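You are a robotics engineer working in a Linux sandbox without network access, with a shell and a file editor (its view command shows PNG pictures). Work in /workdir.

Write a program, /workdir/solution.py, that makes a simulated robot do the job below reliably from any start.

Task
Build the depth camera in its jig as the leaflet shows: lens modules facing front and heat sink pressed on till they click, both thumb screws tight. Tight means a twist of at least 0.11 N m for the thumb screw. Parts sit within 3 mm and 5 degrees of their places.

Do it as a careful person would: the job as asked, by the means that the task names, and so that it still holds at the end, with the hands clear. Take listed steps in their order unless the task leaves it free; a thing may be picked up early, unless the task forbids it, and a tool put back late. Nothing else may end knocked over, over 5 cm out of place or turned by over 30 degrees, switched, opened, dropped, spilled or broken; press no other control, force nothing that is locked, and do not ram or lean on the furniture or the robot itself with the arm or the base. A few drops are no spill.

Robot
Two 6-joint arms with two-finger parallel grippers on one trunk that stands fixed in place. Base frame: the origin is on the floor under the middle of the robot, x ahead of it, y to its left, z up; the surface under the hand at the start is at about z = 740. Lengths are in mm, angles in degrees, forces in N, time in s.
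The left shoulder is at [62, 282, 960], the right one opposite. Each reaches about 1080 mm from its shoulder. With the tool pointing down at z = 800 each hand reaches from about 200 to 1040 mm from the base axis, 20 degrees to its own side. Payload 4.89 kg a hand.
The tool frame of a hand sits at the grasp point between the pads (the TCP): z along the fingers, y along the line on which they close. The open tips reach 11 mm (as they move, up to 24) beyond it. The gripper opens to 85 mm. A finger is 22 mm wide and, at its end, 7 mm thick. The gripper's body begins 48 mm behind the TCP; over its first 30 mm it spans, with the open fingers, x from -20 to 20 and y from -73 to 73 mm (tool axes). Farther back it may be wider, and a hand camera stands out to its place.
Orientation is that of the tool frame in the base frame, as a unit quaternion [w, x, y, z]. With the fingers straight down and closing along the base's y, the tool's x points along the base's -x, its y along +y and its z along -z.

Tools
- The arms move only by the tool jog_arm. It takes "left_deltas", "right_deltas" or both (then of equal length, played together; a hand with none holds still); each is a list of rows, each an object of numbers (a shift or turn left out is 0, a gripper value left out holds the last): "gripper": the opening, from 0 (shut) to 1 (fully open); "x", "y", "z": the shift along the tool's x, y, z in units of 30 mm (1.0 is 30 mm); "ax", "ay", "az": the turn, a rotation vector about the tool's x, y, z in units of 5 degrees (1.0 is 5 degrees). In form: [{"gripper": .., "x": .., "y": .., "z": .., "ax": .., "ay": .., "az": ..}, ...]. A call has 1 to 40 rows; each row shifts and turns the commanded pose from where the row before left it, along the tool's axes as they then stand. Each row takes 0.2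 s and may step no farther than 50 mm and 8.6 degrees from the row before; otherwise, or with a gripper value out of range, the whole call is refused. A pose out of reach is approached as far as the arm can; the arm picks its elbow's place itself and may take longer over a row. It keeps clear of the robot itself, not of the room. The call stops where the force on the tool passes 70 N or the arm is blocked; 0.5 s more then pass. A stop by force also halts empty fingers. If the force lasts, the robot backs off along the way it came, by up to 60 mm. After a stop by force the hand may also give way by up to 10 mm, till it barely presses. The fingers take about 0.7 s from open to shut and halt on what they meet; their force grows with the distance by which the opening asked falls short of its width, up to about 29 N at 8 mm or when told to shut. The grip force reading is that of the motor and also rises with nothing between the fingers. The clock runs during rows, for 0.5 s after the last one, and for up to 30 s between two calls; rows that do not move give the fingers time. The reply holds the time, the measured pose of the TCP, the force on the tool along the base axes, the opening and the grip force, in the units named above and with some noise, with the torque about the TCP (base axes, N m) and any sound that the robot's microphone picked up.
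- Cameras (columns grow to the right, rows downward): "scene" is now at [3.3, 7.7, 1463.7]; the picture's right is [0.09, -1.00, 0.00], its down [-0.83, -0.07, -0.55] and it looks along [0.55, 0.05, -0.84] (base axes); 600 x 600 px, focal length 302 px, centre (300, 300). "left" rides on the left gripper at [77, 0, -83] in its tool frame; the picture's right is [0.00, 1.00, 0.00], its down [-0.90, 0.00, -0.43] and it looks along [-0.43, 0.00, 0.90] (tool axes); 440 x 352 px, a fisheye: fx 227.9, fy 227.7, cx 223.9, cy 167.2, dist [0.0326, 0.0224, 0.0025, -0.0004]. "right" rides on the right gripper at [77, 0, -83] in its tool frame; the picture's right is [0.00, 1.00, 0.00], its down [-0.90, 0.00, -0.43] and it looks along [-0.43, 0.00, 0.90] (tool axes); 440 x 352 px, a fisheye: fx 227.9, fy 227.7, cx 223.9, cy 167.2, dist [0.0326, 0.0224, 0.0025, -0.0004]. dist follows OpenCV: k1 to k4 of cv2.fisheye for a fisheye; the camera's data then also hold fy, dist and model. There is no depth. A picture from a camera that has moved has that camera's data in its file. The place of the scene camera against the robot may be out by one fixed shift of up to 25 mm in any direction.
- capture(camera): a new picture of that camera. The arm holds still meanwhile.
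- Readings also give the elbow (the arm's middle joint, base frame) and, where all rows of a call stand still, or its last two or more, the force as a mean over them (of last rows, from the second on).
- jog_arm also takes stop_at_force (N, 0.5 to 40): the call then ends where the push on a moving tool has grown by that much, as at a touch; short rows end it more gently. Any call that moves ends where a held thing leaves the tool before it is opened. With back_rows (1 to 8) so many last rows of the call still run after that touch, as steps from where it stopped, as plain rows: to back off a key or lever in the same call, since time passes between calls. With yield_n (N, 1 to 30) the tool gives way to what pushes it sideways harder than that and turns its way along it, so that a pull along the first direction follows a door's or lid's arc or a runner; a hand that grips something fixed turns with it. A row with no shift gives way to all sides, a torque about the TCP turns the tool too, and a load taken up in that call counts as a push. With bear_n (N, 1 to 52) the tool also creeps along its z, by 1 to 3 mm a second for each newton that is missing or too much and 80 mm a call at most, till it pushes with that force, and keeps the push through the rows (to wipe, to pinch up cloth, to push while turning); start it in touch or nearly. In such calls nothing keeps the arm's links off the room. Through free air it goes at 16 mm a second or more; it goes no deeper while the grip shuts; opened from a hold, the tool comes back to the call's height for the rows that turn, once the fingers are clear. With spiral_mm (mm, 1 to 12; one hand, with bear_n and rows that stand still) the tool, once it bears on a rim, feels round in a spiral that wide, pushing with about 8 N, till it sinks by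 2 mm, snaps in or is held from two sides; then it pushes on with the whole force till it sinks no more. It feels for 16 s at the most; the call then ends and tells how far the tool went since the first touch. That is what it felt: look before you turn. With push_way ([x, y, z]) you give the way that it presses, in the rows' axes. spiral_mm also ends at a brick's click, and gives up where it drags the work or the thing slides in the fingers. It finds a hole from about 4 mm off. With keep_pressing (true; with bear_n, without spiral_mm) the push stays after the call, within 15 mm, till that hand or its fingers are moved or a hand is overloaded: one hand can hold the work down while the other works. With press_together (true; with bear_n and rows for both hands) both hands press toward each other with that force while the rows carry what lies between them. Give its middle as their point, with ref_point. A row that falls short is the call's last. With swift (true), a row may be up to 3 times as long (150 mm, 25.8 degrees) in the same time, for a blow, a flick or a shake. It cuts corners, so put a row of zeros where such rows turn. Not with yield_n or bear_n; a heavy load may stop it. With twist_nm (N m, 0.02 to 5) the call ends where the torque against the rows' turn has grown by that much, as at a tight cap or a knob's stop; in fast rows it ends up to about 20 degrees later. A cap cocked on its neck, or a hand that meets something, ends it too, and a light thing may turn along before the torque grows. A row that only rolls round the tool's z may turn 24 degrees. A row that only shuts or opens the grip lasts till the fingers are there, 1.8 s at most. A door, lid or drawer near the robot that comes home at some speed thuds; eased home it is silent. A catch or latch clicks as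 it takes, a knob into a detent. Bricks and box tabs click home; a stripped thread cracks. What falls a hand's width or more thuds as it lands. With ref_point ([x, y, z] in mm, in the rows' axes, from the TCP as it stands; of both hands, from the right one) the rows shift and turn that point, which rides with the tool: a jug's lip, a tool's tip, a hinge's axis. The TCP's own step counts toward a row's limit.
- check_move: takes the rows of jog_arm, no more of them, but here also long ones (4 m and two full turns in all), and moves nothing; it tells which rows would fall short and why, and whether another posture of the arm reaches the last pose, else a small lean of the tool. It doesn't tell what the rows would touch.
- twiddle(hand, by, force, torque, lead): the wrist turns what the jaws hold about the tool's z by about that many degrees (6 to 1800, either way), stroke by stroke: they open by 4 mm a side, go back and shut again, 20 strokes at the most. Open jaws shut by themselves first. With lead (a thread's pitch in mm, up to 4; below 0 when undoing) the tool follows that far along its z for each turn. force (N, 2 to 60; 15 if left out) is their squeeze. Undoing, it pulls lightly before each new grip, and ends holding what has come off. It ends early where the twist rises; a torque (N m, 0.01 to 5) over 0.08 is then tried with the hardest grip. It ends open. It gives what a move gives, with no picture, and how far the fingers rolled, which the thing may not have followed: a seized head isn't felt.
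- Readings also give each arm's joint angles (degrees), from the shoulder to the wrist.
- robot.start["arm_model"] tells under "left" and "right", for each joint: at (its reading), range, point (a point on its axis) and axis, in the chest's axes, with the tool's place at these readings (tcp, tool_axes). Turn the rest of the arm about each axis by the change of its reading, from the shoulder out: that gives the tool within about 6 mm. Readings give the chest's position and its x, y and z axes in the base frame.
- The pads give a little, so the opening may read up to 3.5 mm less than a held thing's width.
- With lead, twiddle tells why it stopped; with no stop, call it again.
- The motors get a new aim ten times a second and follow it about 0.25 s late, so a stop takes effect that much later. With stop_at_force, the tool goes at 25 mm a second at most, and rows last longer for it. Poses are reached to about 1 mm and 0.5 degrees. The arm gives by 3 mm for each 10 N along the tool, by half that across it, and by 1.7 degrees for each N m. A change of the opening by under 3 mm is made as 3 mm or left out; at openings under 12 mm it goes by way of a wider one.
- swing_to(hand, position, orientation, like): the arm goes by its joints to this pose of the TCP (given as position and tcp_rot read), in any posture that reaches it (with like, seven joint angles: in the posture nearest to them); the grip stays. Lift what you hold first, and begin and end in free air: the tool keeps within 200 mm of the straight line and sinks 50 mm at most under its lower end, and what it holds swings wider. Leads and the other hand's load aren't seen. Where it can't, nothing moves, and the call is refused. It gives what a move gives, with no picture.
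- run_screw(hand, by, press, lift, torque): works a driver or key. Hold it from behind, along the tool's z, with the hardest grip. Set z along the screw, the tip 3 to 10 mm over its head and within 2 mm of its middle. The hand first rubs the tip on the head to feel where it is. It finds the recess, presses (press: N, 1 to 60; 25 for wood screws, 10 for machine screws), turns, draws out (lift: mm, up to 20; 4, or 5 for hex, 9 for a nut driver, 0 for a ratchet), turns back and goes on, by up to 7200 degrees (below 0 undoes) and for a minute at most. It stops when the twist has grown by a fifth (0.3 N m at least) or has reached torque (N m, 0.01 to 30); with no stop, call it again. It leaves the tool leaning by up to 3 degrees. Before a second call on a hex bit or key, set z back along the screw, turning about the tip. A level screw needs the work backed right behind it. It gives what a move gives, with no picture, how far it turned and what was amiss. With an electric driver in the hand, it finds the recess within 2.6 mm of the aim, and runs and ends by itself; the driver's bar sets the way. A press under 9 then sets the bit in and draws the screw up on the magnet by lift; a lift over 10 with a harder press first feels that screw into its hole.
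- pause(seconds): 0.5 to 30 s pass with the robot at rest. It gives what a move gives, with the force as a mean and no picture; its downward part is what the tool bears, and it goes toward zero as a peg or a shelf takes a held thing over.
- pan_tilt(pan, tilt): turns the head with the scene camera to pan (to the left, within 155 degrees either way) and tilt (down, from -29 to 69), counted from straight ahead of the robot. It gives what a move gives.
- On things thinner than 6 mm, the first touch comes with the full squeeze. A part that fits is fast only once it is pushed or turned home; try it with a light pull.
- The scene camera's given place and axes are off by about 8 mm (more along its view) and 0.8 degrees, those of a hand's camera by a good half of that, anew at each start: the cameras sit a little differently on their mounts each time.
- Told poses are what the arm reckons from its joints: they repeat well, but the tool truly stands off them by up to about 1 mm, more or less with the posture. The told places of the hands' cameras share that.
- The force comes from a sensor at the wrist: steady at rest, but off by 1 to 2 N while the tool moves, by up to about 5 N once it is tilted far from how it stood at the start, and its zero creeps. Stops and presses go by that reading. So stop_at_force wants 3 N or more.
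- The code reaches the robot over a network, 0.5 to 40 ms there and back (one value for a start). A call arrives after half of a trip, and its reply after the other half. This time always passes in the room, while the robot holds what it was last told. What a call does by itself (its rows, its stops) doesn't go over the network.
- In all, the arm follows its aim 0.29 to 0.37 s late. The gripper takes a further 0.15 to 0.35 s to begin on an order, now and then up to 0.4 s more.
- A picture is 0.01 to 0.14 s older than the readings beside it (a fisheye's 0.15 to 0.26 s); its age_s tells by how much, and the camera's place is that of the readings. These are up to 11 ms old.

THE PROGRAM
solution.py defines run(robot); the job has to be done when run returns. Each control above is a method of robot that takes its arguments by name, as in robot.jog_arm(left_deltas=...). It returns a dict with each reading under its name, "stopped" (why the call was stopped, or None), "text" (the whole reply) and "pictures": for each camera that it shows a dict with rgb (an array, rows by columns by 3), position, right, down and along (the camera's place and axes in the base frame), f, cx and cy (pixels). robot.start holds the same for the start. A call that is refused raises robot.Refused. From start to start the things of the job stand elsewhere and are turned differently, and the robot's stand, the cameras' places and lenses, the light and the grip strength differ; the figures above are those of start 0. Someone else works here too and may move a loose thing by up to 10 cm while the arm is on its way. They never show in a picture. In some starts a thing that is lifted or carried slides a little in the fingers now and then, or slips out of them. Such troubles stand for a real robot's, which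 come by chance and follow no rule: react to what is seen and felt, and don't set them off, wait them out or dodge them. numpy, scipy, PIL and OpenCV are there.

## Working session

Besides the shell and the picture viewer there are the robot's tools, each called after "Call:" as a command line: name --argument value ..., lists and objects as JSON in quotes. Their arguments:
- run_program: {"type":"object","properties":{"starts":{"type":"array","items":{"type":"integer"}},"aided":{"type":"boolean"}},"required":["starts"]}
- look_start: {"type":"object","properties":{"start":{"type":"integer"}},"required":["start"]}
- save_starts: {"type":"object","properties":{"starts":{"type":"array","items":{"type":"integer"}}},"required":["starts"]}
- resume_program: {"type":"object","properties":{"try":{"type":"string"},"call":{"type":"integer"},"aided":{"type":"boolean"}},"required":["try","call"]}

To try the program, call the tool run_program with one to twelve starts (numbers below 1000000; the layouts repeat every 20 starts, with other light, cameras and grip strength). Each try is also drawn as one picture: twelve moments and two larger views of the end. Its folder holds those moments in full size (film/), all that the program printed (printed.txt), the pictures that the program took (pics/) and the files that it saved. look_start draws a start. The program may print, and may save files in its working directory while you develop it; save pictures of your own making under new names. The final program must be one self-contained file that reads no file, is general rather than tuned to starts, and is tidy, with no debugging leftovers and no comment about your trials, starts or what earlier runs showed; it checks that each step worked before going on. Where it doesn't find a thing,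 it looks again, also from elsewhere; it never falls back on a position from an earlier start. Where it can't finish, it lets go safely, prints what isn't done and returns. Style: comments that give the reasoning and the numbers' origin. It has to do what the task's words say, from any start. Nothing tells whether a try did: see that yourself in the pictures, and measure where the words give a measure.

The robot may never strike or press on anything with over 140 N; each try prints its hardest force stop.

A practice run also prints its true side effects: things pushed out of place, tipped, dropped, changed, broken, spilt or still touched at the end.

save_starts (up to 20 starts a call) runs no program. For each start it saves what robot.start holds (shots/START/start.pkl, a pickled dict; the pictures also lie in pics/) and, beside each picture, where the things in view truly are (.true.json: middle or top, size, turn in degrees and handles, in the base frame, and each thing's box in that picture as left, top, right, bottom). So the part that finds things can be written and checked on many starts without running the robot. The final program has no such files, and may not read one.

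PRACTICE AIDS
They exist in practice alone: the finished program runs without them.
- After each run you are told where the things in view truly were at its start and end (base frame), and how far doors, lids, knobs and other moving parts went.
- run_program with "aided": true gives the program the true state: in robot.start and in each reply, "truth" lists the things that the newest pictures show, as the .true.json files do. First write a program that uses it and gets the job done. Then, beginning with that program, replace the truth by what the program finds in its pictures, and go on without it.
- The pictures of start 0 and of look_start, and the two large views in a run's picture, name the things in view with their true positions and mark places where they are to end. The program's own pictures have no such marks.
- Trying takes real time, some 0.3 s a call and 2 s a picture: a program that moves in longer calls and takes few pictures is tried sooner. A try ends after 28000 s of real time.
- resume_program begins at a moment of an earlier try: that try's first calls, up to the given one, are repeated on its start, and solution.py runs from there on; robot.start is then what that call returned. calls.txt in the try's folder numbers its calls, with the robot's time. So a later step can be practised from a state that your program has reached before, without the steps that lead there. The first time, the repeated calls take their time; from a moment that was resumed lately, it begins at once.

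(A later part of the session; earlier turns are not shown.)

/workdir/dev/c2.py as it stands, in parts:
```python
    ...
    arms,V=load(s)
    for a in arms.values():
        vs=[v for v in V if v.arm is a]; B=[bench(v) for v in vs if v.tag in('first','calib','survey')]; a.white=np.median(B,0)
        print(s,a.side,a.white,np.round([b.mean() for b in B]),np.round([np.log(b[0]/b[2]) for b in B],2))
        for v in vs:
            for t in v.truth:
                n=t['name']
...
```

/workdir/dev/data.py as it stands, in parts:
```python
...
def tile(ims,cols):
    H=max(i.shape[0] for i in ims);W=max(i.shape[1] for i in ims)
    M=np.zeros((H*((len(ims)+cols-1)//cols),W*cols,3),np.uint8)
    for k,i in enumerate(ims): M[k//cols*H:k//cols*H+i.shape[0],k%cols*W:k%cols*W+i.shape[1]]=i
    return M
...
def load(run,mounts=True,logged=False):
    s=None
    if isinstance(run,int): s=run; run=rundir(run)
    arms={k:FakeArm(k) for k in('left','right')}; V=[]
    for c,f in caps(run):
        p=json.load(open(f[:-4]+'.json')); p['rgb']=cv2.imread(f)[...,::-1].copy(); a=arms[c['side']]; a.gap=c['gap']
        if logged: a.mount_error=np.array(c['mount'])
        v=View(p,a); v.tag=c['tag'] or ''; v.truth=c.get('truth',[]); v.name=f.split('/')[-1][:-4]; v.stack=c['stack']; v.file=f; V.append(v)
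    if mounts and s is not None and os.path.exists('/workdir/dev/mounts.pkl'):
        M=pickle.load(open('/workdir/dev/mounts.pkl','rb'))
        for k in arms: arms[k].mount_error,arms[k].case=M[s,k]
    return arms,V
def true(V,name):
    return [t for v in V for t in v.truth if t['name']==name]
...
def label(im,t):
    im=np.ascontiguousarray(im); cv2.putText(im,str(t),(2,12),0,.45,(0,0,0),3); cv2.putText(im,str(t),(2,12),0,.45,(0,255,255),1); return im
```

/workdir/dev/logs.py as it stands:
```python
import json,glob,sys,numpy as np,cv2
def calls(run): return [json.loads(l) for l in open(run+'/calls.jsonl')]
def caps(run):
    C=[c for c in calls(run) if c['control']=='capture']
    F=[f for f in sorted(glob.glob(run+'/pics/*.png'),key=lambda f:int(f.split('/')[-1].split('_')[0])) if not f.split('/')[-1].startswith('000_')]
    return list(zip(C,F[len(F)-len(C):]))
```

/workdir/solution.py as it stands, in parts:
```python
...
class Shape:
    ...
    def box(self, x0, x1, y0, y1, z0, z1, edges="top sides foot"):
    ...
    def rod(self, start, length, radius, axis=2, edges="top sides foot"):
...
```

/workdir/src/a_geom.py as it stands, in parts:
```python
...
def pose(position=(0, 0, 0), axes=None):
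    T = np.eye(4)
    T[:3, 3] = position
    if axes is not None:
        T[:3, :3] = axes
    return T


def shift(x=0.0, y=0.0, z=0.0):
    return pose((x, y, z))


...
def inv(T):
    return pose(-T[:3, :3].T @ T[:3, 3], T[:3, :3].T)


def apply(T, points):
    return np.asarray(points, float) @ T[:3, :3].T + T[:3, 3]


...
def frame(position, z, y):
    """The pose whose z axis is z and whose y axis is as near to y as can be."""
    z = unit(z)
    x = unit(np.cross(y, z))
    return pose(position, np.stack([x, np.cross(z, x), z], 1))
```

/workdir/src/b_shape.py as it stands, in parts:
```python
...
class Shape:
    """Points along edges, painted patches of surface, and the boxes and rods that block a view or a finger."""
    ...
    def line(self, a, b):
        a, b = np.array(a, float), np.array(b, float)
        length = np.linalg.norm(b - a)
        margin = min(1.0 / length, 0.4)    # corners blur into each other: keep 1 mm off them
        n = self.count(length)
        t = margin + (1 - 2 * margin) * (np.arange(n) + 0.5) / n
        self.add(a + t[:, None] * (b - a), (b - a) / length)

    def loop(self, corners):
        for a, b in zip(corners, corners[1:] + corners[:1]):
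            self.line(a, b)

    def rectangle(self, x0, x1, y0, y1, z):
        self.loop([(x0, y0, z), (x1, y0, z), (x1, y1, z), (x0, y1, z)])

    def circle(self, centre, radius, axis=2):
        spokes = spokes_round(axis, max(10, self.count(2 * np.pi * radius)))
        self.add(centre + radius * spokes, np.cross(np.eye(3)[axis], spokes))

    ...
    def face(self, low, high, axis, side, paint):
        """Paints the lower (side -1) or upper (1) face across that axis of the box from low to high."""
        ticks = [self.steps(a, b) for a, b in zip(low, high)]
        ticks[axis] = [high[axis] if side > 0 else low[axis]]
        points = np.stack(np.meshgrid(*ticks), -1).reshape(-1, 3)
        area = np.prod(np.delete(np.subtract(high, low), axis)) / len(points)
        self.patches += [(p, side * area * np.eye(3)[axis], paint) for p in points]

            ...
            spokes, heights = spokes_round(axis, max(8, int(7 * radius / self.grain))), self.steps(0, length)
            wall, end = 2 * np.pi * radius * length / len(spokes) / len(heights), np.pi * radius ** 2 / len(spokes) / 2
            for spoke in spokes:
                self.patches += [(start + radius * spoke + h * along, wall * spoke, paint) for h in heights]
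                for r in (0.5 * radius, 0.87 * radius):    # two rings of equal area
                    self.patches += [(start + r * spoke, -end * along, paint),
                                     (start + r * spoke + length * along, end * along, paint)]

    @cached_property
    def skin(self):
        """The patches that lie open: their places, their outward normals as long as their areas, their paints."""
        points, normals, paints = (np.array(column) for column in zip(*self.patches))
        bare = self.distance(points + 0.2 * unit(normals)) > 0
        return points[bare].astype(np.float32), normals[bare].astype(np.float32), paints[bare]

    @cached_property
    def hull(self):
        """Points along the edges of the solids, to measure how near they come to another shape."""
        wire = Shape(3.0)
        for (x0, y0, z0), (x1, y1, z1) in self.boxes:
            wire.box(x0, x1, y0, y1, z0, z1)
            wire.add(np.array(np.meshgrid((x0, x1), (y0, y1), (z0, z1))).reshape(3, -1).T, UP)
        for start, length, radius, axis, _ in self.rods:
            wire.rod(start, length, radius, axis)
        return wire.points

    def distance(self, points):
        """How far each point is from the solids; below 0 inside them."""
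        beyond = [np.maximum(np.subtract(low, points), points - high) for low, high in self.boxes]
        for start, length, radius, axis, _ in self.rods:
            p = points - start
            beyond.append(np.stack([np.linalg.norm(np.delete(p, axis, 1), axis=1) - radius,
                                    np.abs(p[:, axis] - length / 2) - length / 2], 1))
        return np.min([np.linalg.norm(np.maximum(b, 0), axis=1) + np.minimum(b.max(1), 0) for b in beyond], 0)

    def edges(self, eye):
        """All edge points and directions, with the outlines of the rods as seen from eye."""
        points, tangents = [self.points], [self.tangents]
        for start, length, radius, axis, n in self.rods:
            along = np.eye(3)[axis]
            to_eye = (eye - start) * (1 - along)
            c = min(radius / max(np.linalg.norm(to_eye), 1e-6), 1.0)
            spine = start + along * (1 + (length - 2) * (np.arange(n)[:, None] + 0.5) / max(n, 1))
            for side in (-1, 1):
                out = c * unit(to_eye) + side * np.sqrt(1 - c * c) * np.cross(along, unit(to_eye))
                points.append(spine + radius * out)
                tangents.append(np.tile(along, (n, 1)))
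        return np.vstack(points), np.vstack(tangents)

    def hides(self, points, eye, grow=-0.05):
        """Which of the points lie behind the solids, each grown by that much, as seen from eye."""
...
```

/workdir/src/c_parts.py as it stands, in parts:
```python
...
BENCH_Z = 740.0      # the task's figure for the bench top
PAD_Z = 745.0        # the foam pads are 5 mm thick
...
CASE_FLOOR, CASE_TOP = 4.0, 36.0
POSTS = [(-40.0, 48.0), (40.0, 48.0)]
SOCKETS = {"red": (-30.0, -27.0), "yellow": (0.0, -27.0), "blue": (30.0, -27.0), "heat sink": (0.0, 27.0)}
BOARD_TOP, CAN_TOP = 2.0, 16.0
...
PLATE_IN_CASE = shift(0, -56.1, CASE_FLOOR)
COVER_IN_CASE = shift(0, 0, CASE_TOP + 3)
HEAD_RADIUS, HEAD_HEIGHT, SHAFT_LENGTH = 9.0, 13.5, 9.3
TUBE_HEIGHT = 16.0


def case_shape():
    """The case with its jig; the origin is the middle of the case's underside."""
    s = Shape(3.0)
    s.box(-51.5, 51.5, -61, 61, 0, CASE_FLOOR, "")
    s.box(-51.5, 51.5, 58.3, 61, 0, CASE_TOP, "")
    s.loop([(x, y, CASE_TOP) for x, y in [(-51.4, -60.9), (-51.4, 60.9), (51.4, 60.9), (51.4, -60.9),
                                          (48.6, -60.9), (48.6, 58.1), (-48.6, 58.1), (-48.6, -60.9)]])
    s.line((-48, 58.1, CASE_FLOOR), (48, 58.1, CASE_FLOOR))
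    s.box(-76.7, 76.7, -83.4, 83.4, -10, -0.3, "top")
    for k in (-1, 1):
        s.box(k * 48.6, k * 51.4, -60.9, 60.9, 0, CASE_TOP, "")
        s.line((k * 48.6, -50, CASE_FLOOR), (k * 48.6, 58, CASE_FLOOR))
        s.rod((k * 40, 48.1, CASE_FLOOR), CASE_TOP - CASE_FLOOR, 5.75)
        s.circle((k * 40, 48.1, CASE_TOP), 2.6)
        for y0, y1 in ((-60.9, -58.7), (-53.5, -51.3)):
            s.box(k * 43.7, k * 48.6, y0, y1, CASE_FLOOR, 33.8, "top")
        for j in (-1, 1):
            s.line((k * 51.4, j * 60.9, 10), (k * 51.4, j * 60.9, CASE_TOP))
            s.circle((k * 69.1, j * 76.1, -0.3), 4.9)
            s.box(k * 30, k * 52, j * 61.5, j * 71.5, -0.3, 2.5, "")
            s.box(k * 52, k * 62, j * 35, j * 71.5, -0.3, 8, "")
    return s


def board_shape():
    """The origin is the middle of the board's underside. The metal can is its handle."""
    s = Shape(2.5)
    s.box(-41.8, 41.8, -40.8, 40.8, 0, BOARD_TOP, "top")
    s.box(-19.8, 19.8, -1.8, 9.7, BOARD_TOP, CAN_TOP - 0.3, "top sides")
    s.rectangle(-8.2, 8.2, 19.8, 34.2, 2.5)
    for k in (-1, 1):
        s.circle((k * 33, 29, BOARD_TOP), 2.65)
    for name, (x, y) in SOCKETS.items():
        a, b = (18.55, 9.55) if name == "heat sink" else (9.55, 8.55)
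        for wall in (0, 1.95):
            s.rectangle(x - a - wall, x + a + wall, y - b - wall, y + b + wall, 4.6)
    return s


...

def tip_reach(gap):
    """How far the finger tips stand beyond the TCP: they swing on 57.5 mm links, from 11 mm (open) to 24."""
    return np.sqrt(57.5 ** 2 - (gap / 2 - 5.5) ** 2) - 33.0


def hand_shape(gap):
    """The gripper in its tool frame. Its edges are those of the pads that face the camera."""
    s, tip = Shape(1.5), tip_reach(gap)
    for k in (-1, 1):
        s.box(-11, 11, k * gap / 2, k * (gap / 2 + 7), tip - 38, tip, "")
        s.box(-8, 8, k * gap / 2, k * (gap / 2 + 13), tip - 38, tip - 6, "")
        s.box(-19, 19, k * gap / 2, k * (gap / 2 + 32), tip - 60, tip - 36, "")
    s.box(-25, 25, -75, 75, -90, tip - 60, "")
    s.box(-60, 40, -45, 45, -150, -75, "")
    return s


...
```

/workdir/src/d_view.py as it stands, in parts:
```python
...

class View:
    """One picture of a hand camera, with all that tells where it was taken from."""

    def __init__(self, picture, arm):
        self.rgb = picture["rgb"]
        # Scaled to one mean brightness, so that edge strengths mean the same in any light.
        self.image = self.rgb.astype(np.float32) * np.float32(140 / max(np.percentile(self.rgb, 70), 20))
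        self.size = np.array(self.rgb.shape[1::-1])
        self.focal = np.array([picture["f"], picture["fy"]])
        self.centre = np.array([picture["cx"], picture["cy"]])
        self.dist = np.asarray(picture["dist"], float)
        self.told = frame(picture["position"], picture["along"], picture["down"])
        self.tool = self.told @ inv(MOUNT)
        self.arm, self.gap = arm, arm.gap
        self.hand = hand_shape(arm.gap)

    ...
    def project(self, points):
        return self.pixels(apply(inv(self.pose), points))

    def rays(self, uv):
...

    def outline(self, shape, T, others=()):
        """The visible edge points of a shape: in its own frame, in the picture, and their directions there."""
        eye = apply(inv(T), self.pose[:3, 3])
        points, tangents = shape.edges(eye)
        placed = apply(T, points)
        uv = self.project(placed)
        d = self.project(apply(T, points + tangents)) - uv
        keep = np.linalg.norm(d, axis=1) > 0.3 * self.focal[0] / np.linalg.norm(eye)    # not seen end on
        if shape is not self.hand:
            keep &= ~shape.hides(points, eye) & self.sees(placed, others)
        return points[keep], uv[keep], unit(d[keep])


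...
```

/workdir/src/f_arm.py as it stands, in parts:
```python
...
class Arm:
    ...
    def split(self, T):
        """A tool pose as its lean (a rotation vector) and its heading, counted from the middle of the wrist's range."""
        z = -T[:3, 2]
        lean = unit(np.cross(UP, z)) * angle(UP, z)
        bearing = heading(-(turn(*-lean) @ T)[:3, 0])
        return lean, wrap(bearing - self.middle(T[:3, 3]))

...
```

View /workdir/v/m.png

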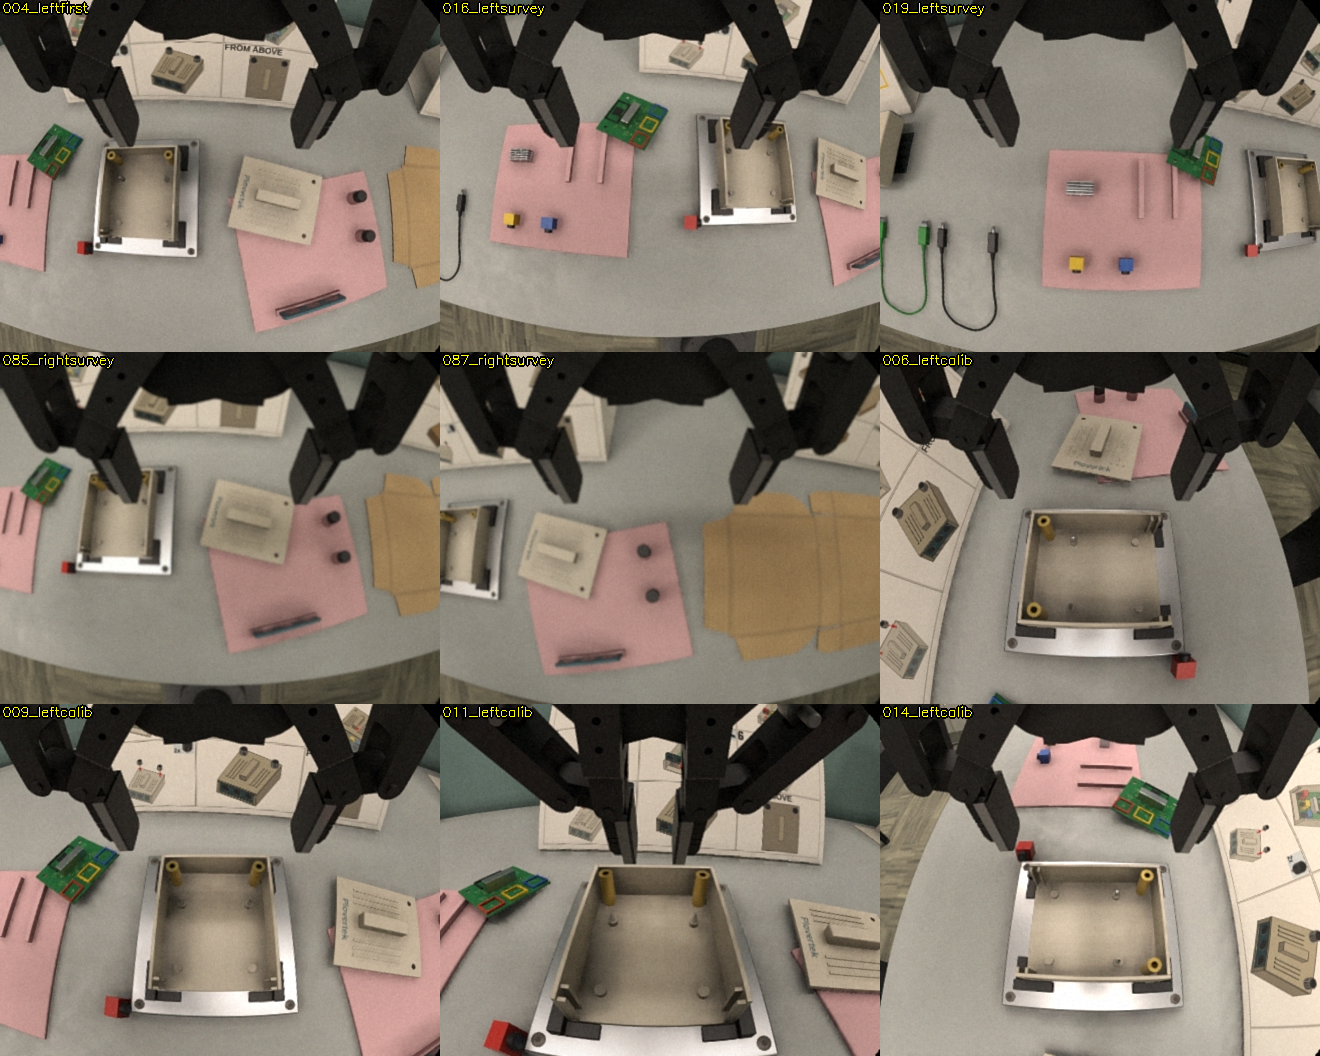

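```bash
cd /workdir && cat > /tmp/a.py <<'E'
exec(open('/workdir/dev/data.py').read())
def crop(v,P,mm,size=220):
    c=v.project(np.array([P],float))[0]; r=mm*228/np.linalg.norm(v.pose[:3,3]-P)
    s=size/(2*r); M=np.array([[-s,0,size/2+s*c[0]],[0,-s,size/2+s*c[1]]])
    return (255*(cv2.warpAffine(v.rgb[...,::-1],M,(size,size),flags=cv2.INTER_CUBIC)/255.)**.8).astype(np.uint8)
ims=[]
for s,names in ((0,('thumb screw',)),(4,('thumb screw',)),(5,('thumb screw',)),(1,('circuit board','heat sink')),(2,('face plate','camera cover'))):
    arms,V=load(s)
    for n in names:
        for v in V:
            if v.tag.startswith('close:'+n):
                P=np.array(eval(v.tag.split(':')[2])); ims.append(label(crop(v,P,{'thumb screw':25,'heat sink':30,'circuit board':60}.get(n,75)),f'{s} {v.name}'))
cv2.imwrite('v/m.png',tile(ims,6))
E
python3 /tmp/a.py; cat >> dev/data.py <<'E'
def crop(v,P,mm,size=220):
    P=np.array(P,float); c=v.project(P[None])[0]; r=mm*228/np.linalg.norm(v.pose[:3,3]-P)
    s=size/(2*r); M=np.array([[-s,0,size/2+s*c[0]],[0,-s,size/2+s*c[1]]])
    return (255*(cv2.warpAffine(v.rgb[...,::-1],M,(size,size),flags=cv2.INTER_CUBIC)/255.)**.8).astype(np.uint8)
E
```

```text
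(no output)
```

View /workdir/v/m.png

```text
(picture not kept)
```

```bash
cd /workdir && cat > /tmp/a.py <<'E'
exec(open('/workdir/dev/data.py').read())
ims=[]
for s,k in ((5,0),(8,0),(12,0),(16,0)):
    arms,V=load(s)
    low=[v for v in V if v.tag.startswith('low:lens')]
    P=np.array(eval(low[0].tag.split(':')[2]))
    cl=[v for v in V if v.tag.startswith('close:lens') and v.tag.split(':')[2]==low[0].tag.split(':')[2]]
    for v in low+cl[:2]: ims.append(label(crop(v,P,22),f'{s} {v.name}'))
cv2.imwrite('v/m.png',tile(ims,6))
E
python3 /tmp/a.py
```

```text
(no output)
```

View /workdir/v/m.png

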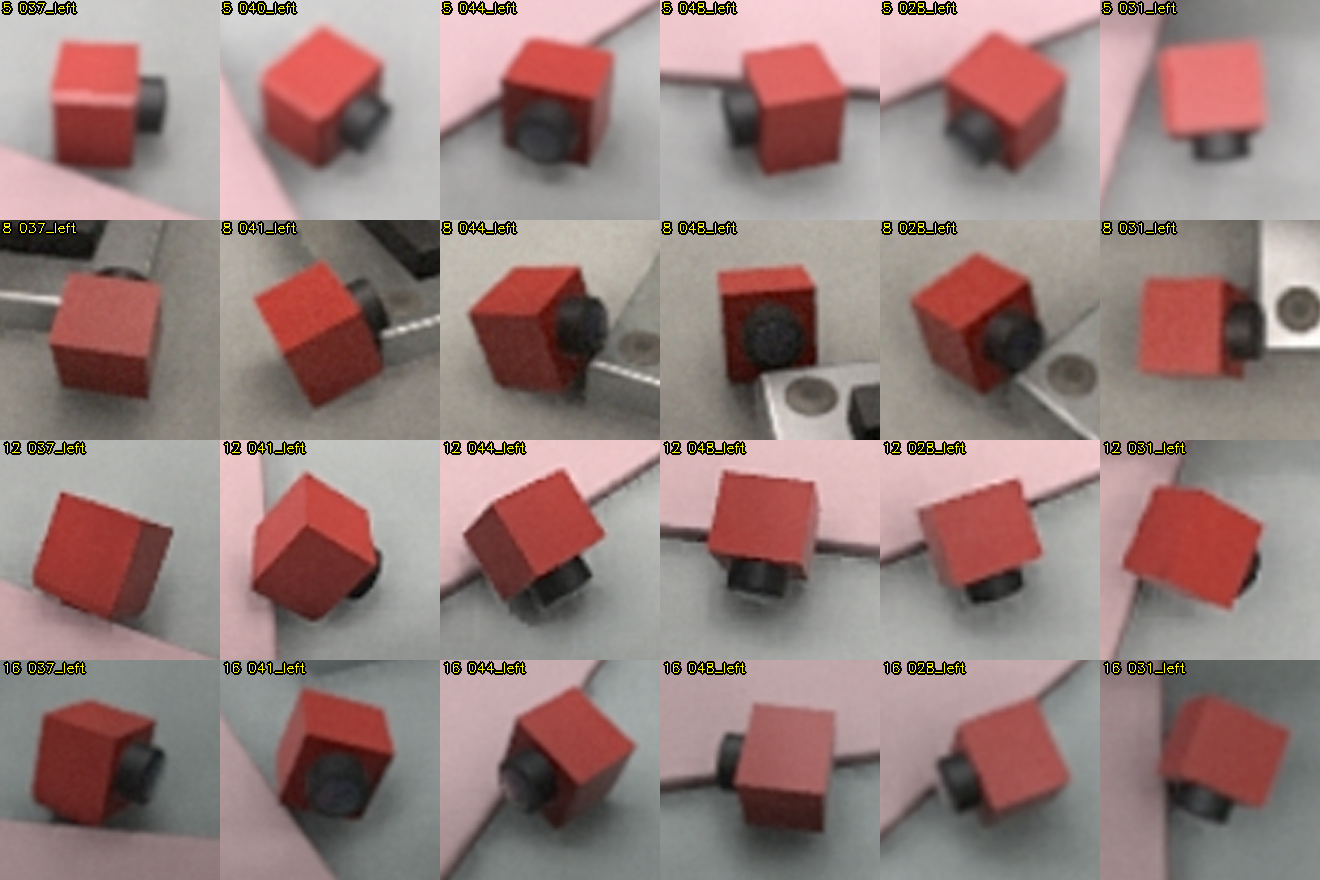

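```bash
cd /workdir && python3 - <<'E'
import re
p='src/c_parts.py'; s=open(p).read()
s=s.replace("COVER_IN_CASE = shift(0, 0, CASE_TOP + 3)","COVER_IN_CASE = shift(0, 0, CASE_TOP + 4)")
s=s.replace('''    s = Shape(3.0)
    s.box(-51.5, 51.5, -61, 61, 0, CASE_FLOOR, "")
    s.box(-51.5, 51.5, 58.3, 61, 0, CASE_TOP, "")
''','''    s = Shape(3.0, 12.0)
    s.box(-51.5, 51.5, -61, 61, 0, CASE_FLOOR, "", "beige")
    s.box(-51.5, 51.5, 58.3, 61, 0, CASE_TOP, "", "beige")
''')
s=s.replace('''        s.box(k * 48.6, k * 51.4, -60.9, 60.9, 0, CASE_TOP, "")''','''        s.box(k * 48.6, k * 51.4, -60.9, 60.9, 0, CASE_TOP, "", "beige")''')
s=s.replace('''CASE_TOP - CASE_FLOOR, 5.75)''','''CASE_TOP - CASE_FLOOR, 5.75, paint="yellow")''')
s=s.replace('''            s.box(k * 30, k * 52, j * 61.5, j * 71.5, -0.3, 2.5, "")
            s.box(k * 52, k * 62, j * 35, j * 71.5, -0.3, 8, "")''','''            s.box(k * 30, k * 52, j * 61.5, j * 71.5, -0.3, 2.5, "", "black")
            s.box(k * 52, k * 62, j * 35, j * 71.5, -0.3, 8, "", "black")''')
a=s.index('def board_shape'); b=s.index('def tip_reach')
s=s[:a]+'''def pad_shape(side):
    """The origin is the middle of the top. The left pad has rails, the right one tubes and the plate's holder."""
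    s = Shape(4.0, 12.0)
    s.box(-115, 115, -100, 100, BENCH_Z - PAD_Z, 0, "top")
    s.face(*s.boxes[-1], 2, 1, "pink")
    if side == "left":
        for x in (19.5, 69.5):
            s.box(x - 3.5, x + 3.5, 2, 86, 0, 8, "top")
    else:
        s.box(-81, 21, -80.5, -69.5, 0, 8, "")
        for x, y, z in TUBE_MOUTHS:
            s.rod((x, y, 0), z, TUBE_RADIUS)
    return s


def board_shape():
    """The origin is the middle of the board's underside. The metal can is its handle."""
    s = Shape(2.5, 6.0)
    s.box(-41.8, 41.8, -40.8, 40.8, 0, BOARD_TOP, "top")
    s.face(*s.boxes[-1], 2, 1, "green")
    s.box(-19.8, 19.8, -1.8, 9.7, BOARD_TOP, CAN_TOP - 0.3, "top sides")
    s.face(*s.boxes[-1], 2, 1, "grey")
    s.box(-8.2, 8.2, 19.8, 34.2, BOARD_TOP, 2.5, "top")
    for k in (-1, 1):
        s.circle((k * 33, 29, BOARD_TOP), 2.65)
    for name, (x, y) in SOCKETS.items():
        a, b = (18.55, 9.55) if name == "heat sink" else (9.55, 8.55)
        for wall in (0, 1.95):
            s.rectangle(x - a - wall, x + a + wall, y - b - wall, y + b + wall, 4.6)
        for k in (-1, 1):
            for wall in ((x + k * a, x + k * (a + 1.95), y - b, y + b), (x - a, x + a, y + k * b, y + k * (b + 1.95))):
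                s.box(*wall, BOARD_TOP, 4.5, "")
                s.face(*s.boxes[-1], 2, 1, "black" if name == "heat sink" else name)
    return s


def lens_shape(paint):
    """The origin is the middle of the foot; the barrel points to -y."""
    s = Shape(1.5, 4.0)
    s.box(-9, 9, -8, 8, 0.8, 18.5, paint=paint)
    s.rod((0, -13.5, 10), 5.5, 5.85, axis=1, paint="black")
    return s


def sink_shape():
    """The origin is the middle of the foot; five fins run along x. Its flanks mirror whatever it stands on."""
    s = Shape(2.0, 4.0)
    s.box(-17.9, 17.9, -9, 9, 0, 17.7, "top sides", "odd")
    s.face(*s.boxes[-1], 2, 1, "fins")
    for y in np.arange(-7.1, 8, 2.03):
        s.line((-17, y, 17.7), (17, y, 17.7))
    return s


def plate_shape():
    """The origin is the middle of the lower edge."""
    s = Shape(2.0, 5.0)
    s.box(-47.2, 47.2, -1.85, 1.85, 3.6, 27.6, "")
    s.box(-43.6, 43.6, -1.85, 1.85, 0, 31.2, "", "teal")
    s.patches = [p for p in s.patches if min(np.hypot(p[0][0] - x, p[0][2] - 15.6) for x in (-30, 0, 30)) > 9.3]
    outline = [(-43.6, 0), (-47.2, 3.6), (-47.2, 27.6), (-43.6, 31.2), (43.6, 31.2), (47.2, 27.6), (47.2, 3.6), (43.6, 0)]
    for y in (-1.85, 1.85):
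        s.loop([(x, y, z) for x, z in outline])
        for x in (-30, 0, 30):
            s.circle((x, y, 15.6), 9.3, axis=1)
    for x, z in outline:
        s.line((x, -1.85, z), (x, 1.85, z))
    return s


def cover_shape():
    """The origin is the middle of the upper face; a rim under the cover fits into the case."""
    s = Shape(3.0, 8.0)
    s.box(-51.3, 51.3, -60.9, 60.9, -4, 0, "top")
    s.face(*s.boxes[-1], 2, 1, "beige")
    s.box(-7.35, 7.35, -33.6, 29.1, 0, 11.6)
    s.face(*s.boxes[-1], 2, 1, "beige")
    for x, y in POSTS:
        s.circle((x, y, 0), 3.0)
        s.circle((x, y, 0), 3.0)    # twice, for only the holes tell the back from the front
    return s


def screw_shape():
    """The origin is where the shaft meets the head; z points out of the head."""
    s = Shape(1.5, 3.5)
    s.rod((0, 0, 0.2), HEAD_HEIGHT - 0.2, HEAD_RADIUS, paint="black")
    s.rod((0, 0, -SHAFT_LENGTH + 0.5), SHAFT_LENGTH - 0.3, 2.35, edges="sides foot", paint="steel")
    return s


def tube_shape():
    """A screw's stand on the pad; the origin is its mouth."""
    s = Shape(1.5)
    s.rod((0, 0, -TUBE_HEIGHT), TUBE_HEIGHT, TUBE_RADIUS)
    s.circle((0, 0, 0), 2.85)
    return s


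'''+s[b:]
s=s.replace("TUBE_HEIGHT = 16.0\n","TUBE_HEIGHT, TUBE_RADIUS = 16.0, 10.0\nTUBE_MOUTHS = [(75.0, 0.0, TUBE_HEIGHT), (75.0, 60.0, TUBE_HEIGHT)]    # on the right pad\n")
s=s.replace('''def hand_shape(gap):
    """The gripper in its tool frame. Its edges are those of the pads that face the camera."""
    s, tip = Shape(1.5), tip_reach(gap)
    for k in (-1, 1):
''','''@lru_cache(maxsize=64)
def hand_shape(gap):
    """The gripper in its tool frame. Its edges are those of the pads that face the camera."""
    s, tip = Shape(1.5), tip_reach(gap)
    for k in (-1, 1):
        inner, outer = k * (gap / 2 + 1.4), k * (gap / 2 + 6.6)
        s.loop([(11, inner, tip - 3.9), (11, outer, tip - 3.9), (11, outer, tip - 37.9), (11, inner, tip - 37.9)])
''')
open(p,'w').write(s)

p='src/d_view.py'; s=open(p).read()
s=s.replace('''

class View:''','''
# A paint is told by the log ratios of red and of blue to green, after dividing by the bench's grey. Light and
# shade move it along a line: the table gives the two ends and the scatter round it, as measured in the pictures.
PAINTS = {"red": ((0.5, 0), (1.2, -0.07), 0.15), "yellow": ((0.2, -0.5), (0.25, -1.3), 0.15),
          "blue": ((-0.05, 0.35), (-0.5, 0.55), 0.12), "green": ((-0.15, -0.13), (-0.8, -0.48), 0.1),
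          "teal": ((-0.15, 0.06), (-0.6, 0.12), 0.07), "beige": ((0.06, -0.07), (0.08, -0.16), 0.04),
          "pink": ((0.2, 0.025), (0.35, 0.02), 0.07), "grey": ((0, 0), (0, 0.02), 0.09)}


def bench_colour(rgb):
    """The commonest of the nearly neutral colours in a picture."""
    pixels = cv2.blur(rgb.astype(np.float32), (5, 5))[::3, ::3].reshape(-1, 3)
    pixels = pixels[(pixels.min(1) > 70) & (pixels.max(1) < 245)]
    tints = np.log(pixels[:, [0, 2]] / pixels[:, [1]])
    counts = ndimage.gaussian_filter(np.histogram2d(*tints.T, 40, [[-0.2, 0.2]] * 2)[0], 1)
    commonest = np.array(np.unravel_index(counts.argmax(), counts.shape)) / 100 - 0.195
    return np.median(pixels[np.linalg.norm(tints - commonest, axis=1) < 0.025], 0)


class View:''',1)
s=s.replace("self.hand = hand_shape(arm.gap)","self.hand = hand_shape(round(arm.gap, 1))")
s=s.replace('''    def outline(self, shape''','''    @cached_property
    def open_pixels(self):
        """1 where the picture shows the room, 0 on the hand and along the border."""
        grid = np.stack(np.meshgrid(*(np.arange(1.5, n, 4) for n in self.size)), -1)
        to_tool = inv(self.tool) @ self.pose
        far = apply(inv(self.tool), self.pose[:3, 3] + 300 * self.rays(grid.reshape(-1, 2)))
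        free = ~self.hand.hides(far, to_tool[:3, 3], 3.0).reshape(grid.shape[:2])
        free = np.kron(free, np.ones((4, 4), np.float32))
        return np.pad(free[1:-1, 1:-1], 1)

    @cached_property
    def paints(self):
        """For each paint a map from 1 (the pixel has it) to -1 (it has not); 0 where nothing is known."""
        colour = cv2.GaussianBlur(self.rgb.astype(np.float32), (0, 0), 0.8) / np.float32(self.arm.white)
        logs = np.log(colour + 0.1)    # the 0.1 keeps the grain of dark pixels from looking like colour
        tint, light = logs[..., [0, 2]] - logs[..., [1]], colour.max(2)
        maps = {}
        for name, (a, b, scatter) in PAINTS.items():
            along = np.subtract(b, a)
            off = tint - a - np.clip((tint - a) @ along / (along @ along), 0, 1)[..., None] * along
            maps[name] = np.exp(-0.5 * (off ** 2).sum(2) / scatter ** 2)
        dark = np.clip((0.65 - light) / 0.2, 0, 1)
        maps["black"] = np.exp(-0.5 * (tint ** 2).sum(2) / 0.13 ** 2) * dark
        # Bare metal has no colour of its own. It shows as grey that differs from the ground round it.
        ground = cv2.medianBlur(self.rgb, 61) / np.float32(self.arm.white)
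        maps["odd"] = np.clip(np.linalg.norm(colour - ground, axis=2) / 0.3, 0, 1)
        maps["steel"] = maps["grey"] * maps["odd"] * np.clip((light - 0.3) / 0.15, 0, 1)
        ripple = np.sqrt(cv2.GaussianBlur((light - cv2.GaussianBlur(light, (0, 0), 2)) ** 2, (0, 0), 2))
        maps["fins"] = cv2.GaussianBlur(maps["grey"] * np.maximum(maps["odd"], np.clip(ripple / 0.08, 0, 1))
                                        * np.clip((cv2.GaussianBlur(light, (0, 0), 2) - 0.4) / 0.15, 0, 1), (0, 0), 1)
        return {name: np.float32((2 * m - 1) * self.open_pixels) for name, m in maps.items()}

    def outline(self, shape''',1)
open(p,'w').write(s)
p='dev/data.py'; s=open(p).read()
s=s.replace("    return arms,V\n","    for a in arms.values():\n        B=[bench_colour(v.rgb) for v in V if v.arm is a][:5] if s is None else [bench_colour(v.rgb) for v in V if v.arm is a and v.tag in('first','calib')]\n        if B: a.white=np.median(B,0)\n    return arms,V\n",1)
open(p,'w').write(s)
E
cat > /tmp/a.py <<'E'
exec(open('/workdir/dev/data.py').read())
cols=dict(red=(0,0,255),yellow=(0,255,255),blue=(255,80,0),green=(0,200,0),teal=(255,255,0),beige=(120,170,200),pink=(110,70,130),black=(255,0,255),fins=(255,255,255))
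def pm(v):
    im=np.zeros(v.rgb.shape,np.float32)+50*v.open_pixels[...,None]
    for k,c in cols.items():
        m=np.clip(v.paints[k],0,1)[...,None]; im=im*(1-m)+m*np.array(c)
    return im.astype(np.uint8)[::-1,::-1]
ims=[]
for s,tag,i in ((8,'survey',1),(8,'survey',2),(0,'first',0),(13,'survey',3),(2,'calib',2),(1,'close:heat',1)):
    arms,V=load(s); v=[v for v in V if v.tag.startswith(tag)][i]
    t=time.time(); v.paints; print(time.time()-t)
    r=v.rgb[...,::-1].copy(); c=cv2.Canny((v.open_pixels*255).astype(np.uint8),50,100)>0; r[c]=(0,255,0)
    ims+=[r[::-1,::-1],pm(v)]
cv2.imwrite('v/m.png',tile(ims,4))
E
python3 /tmp/a.py
```

```text
0.08840680122375488
0.05951833724975586
0.058411598205566406
0.05781078338623047
0.05788755416870117
0.05720829963684082
```

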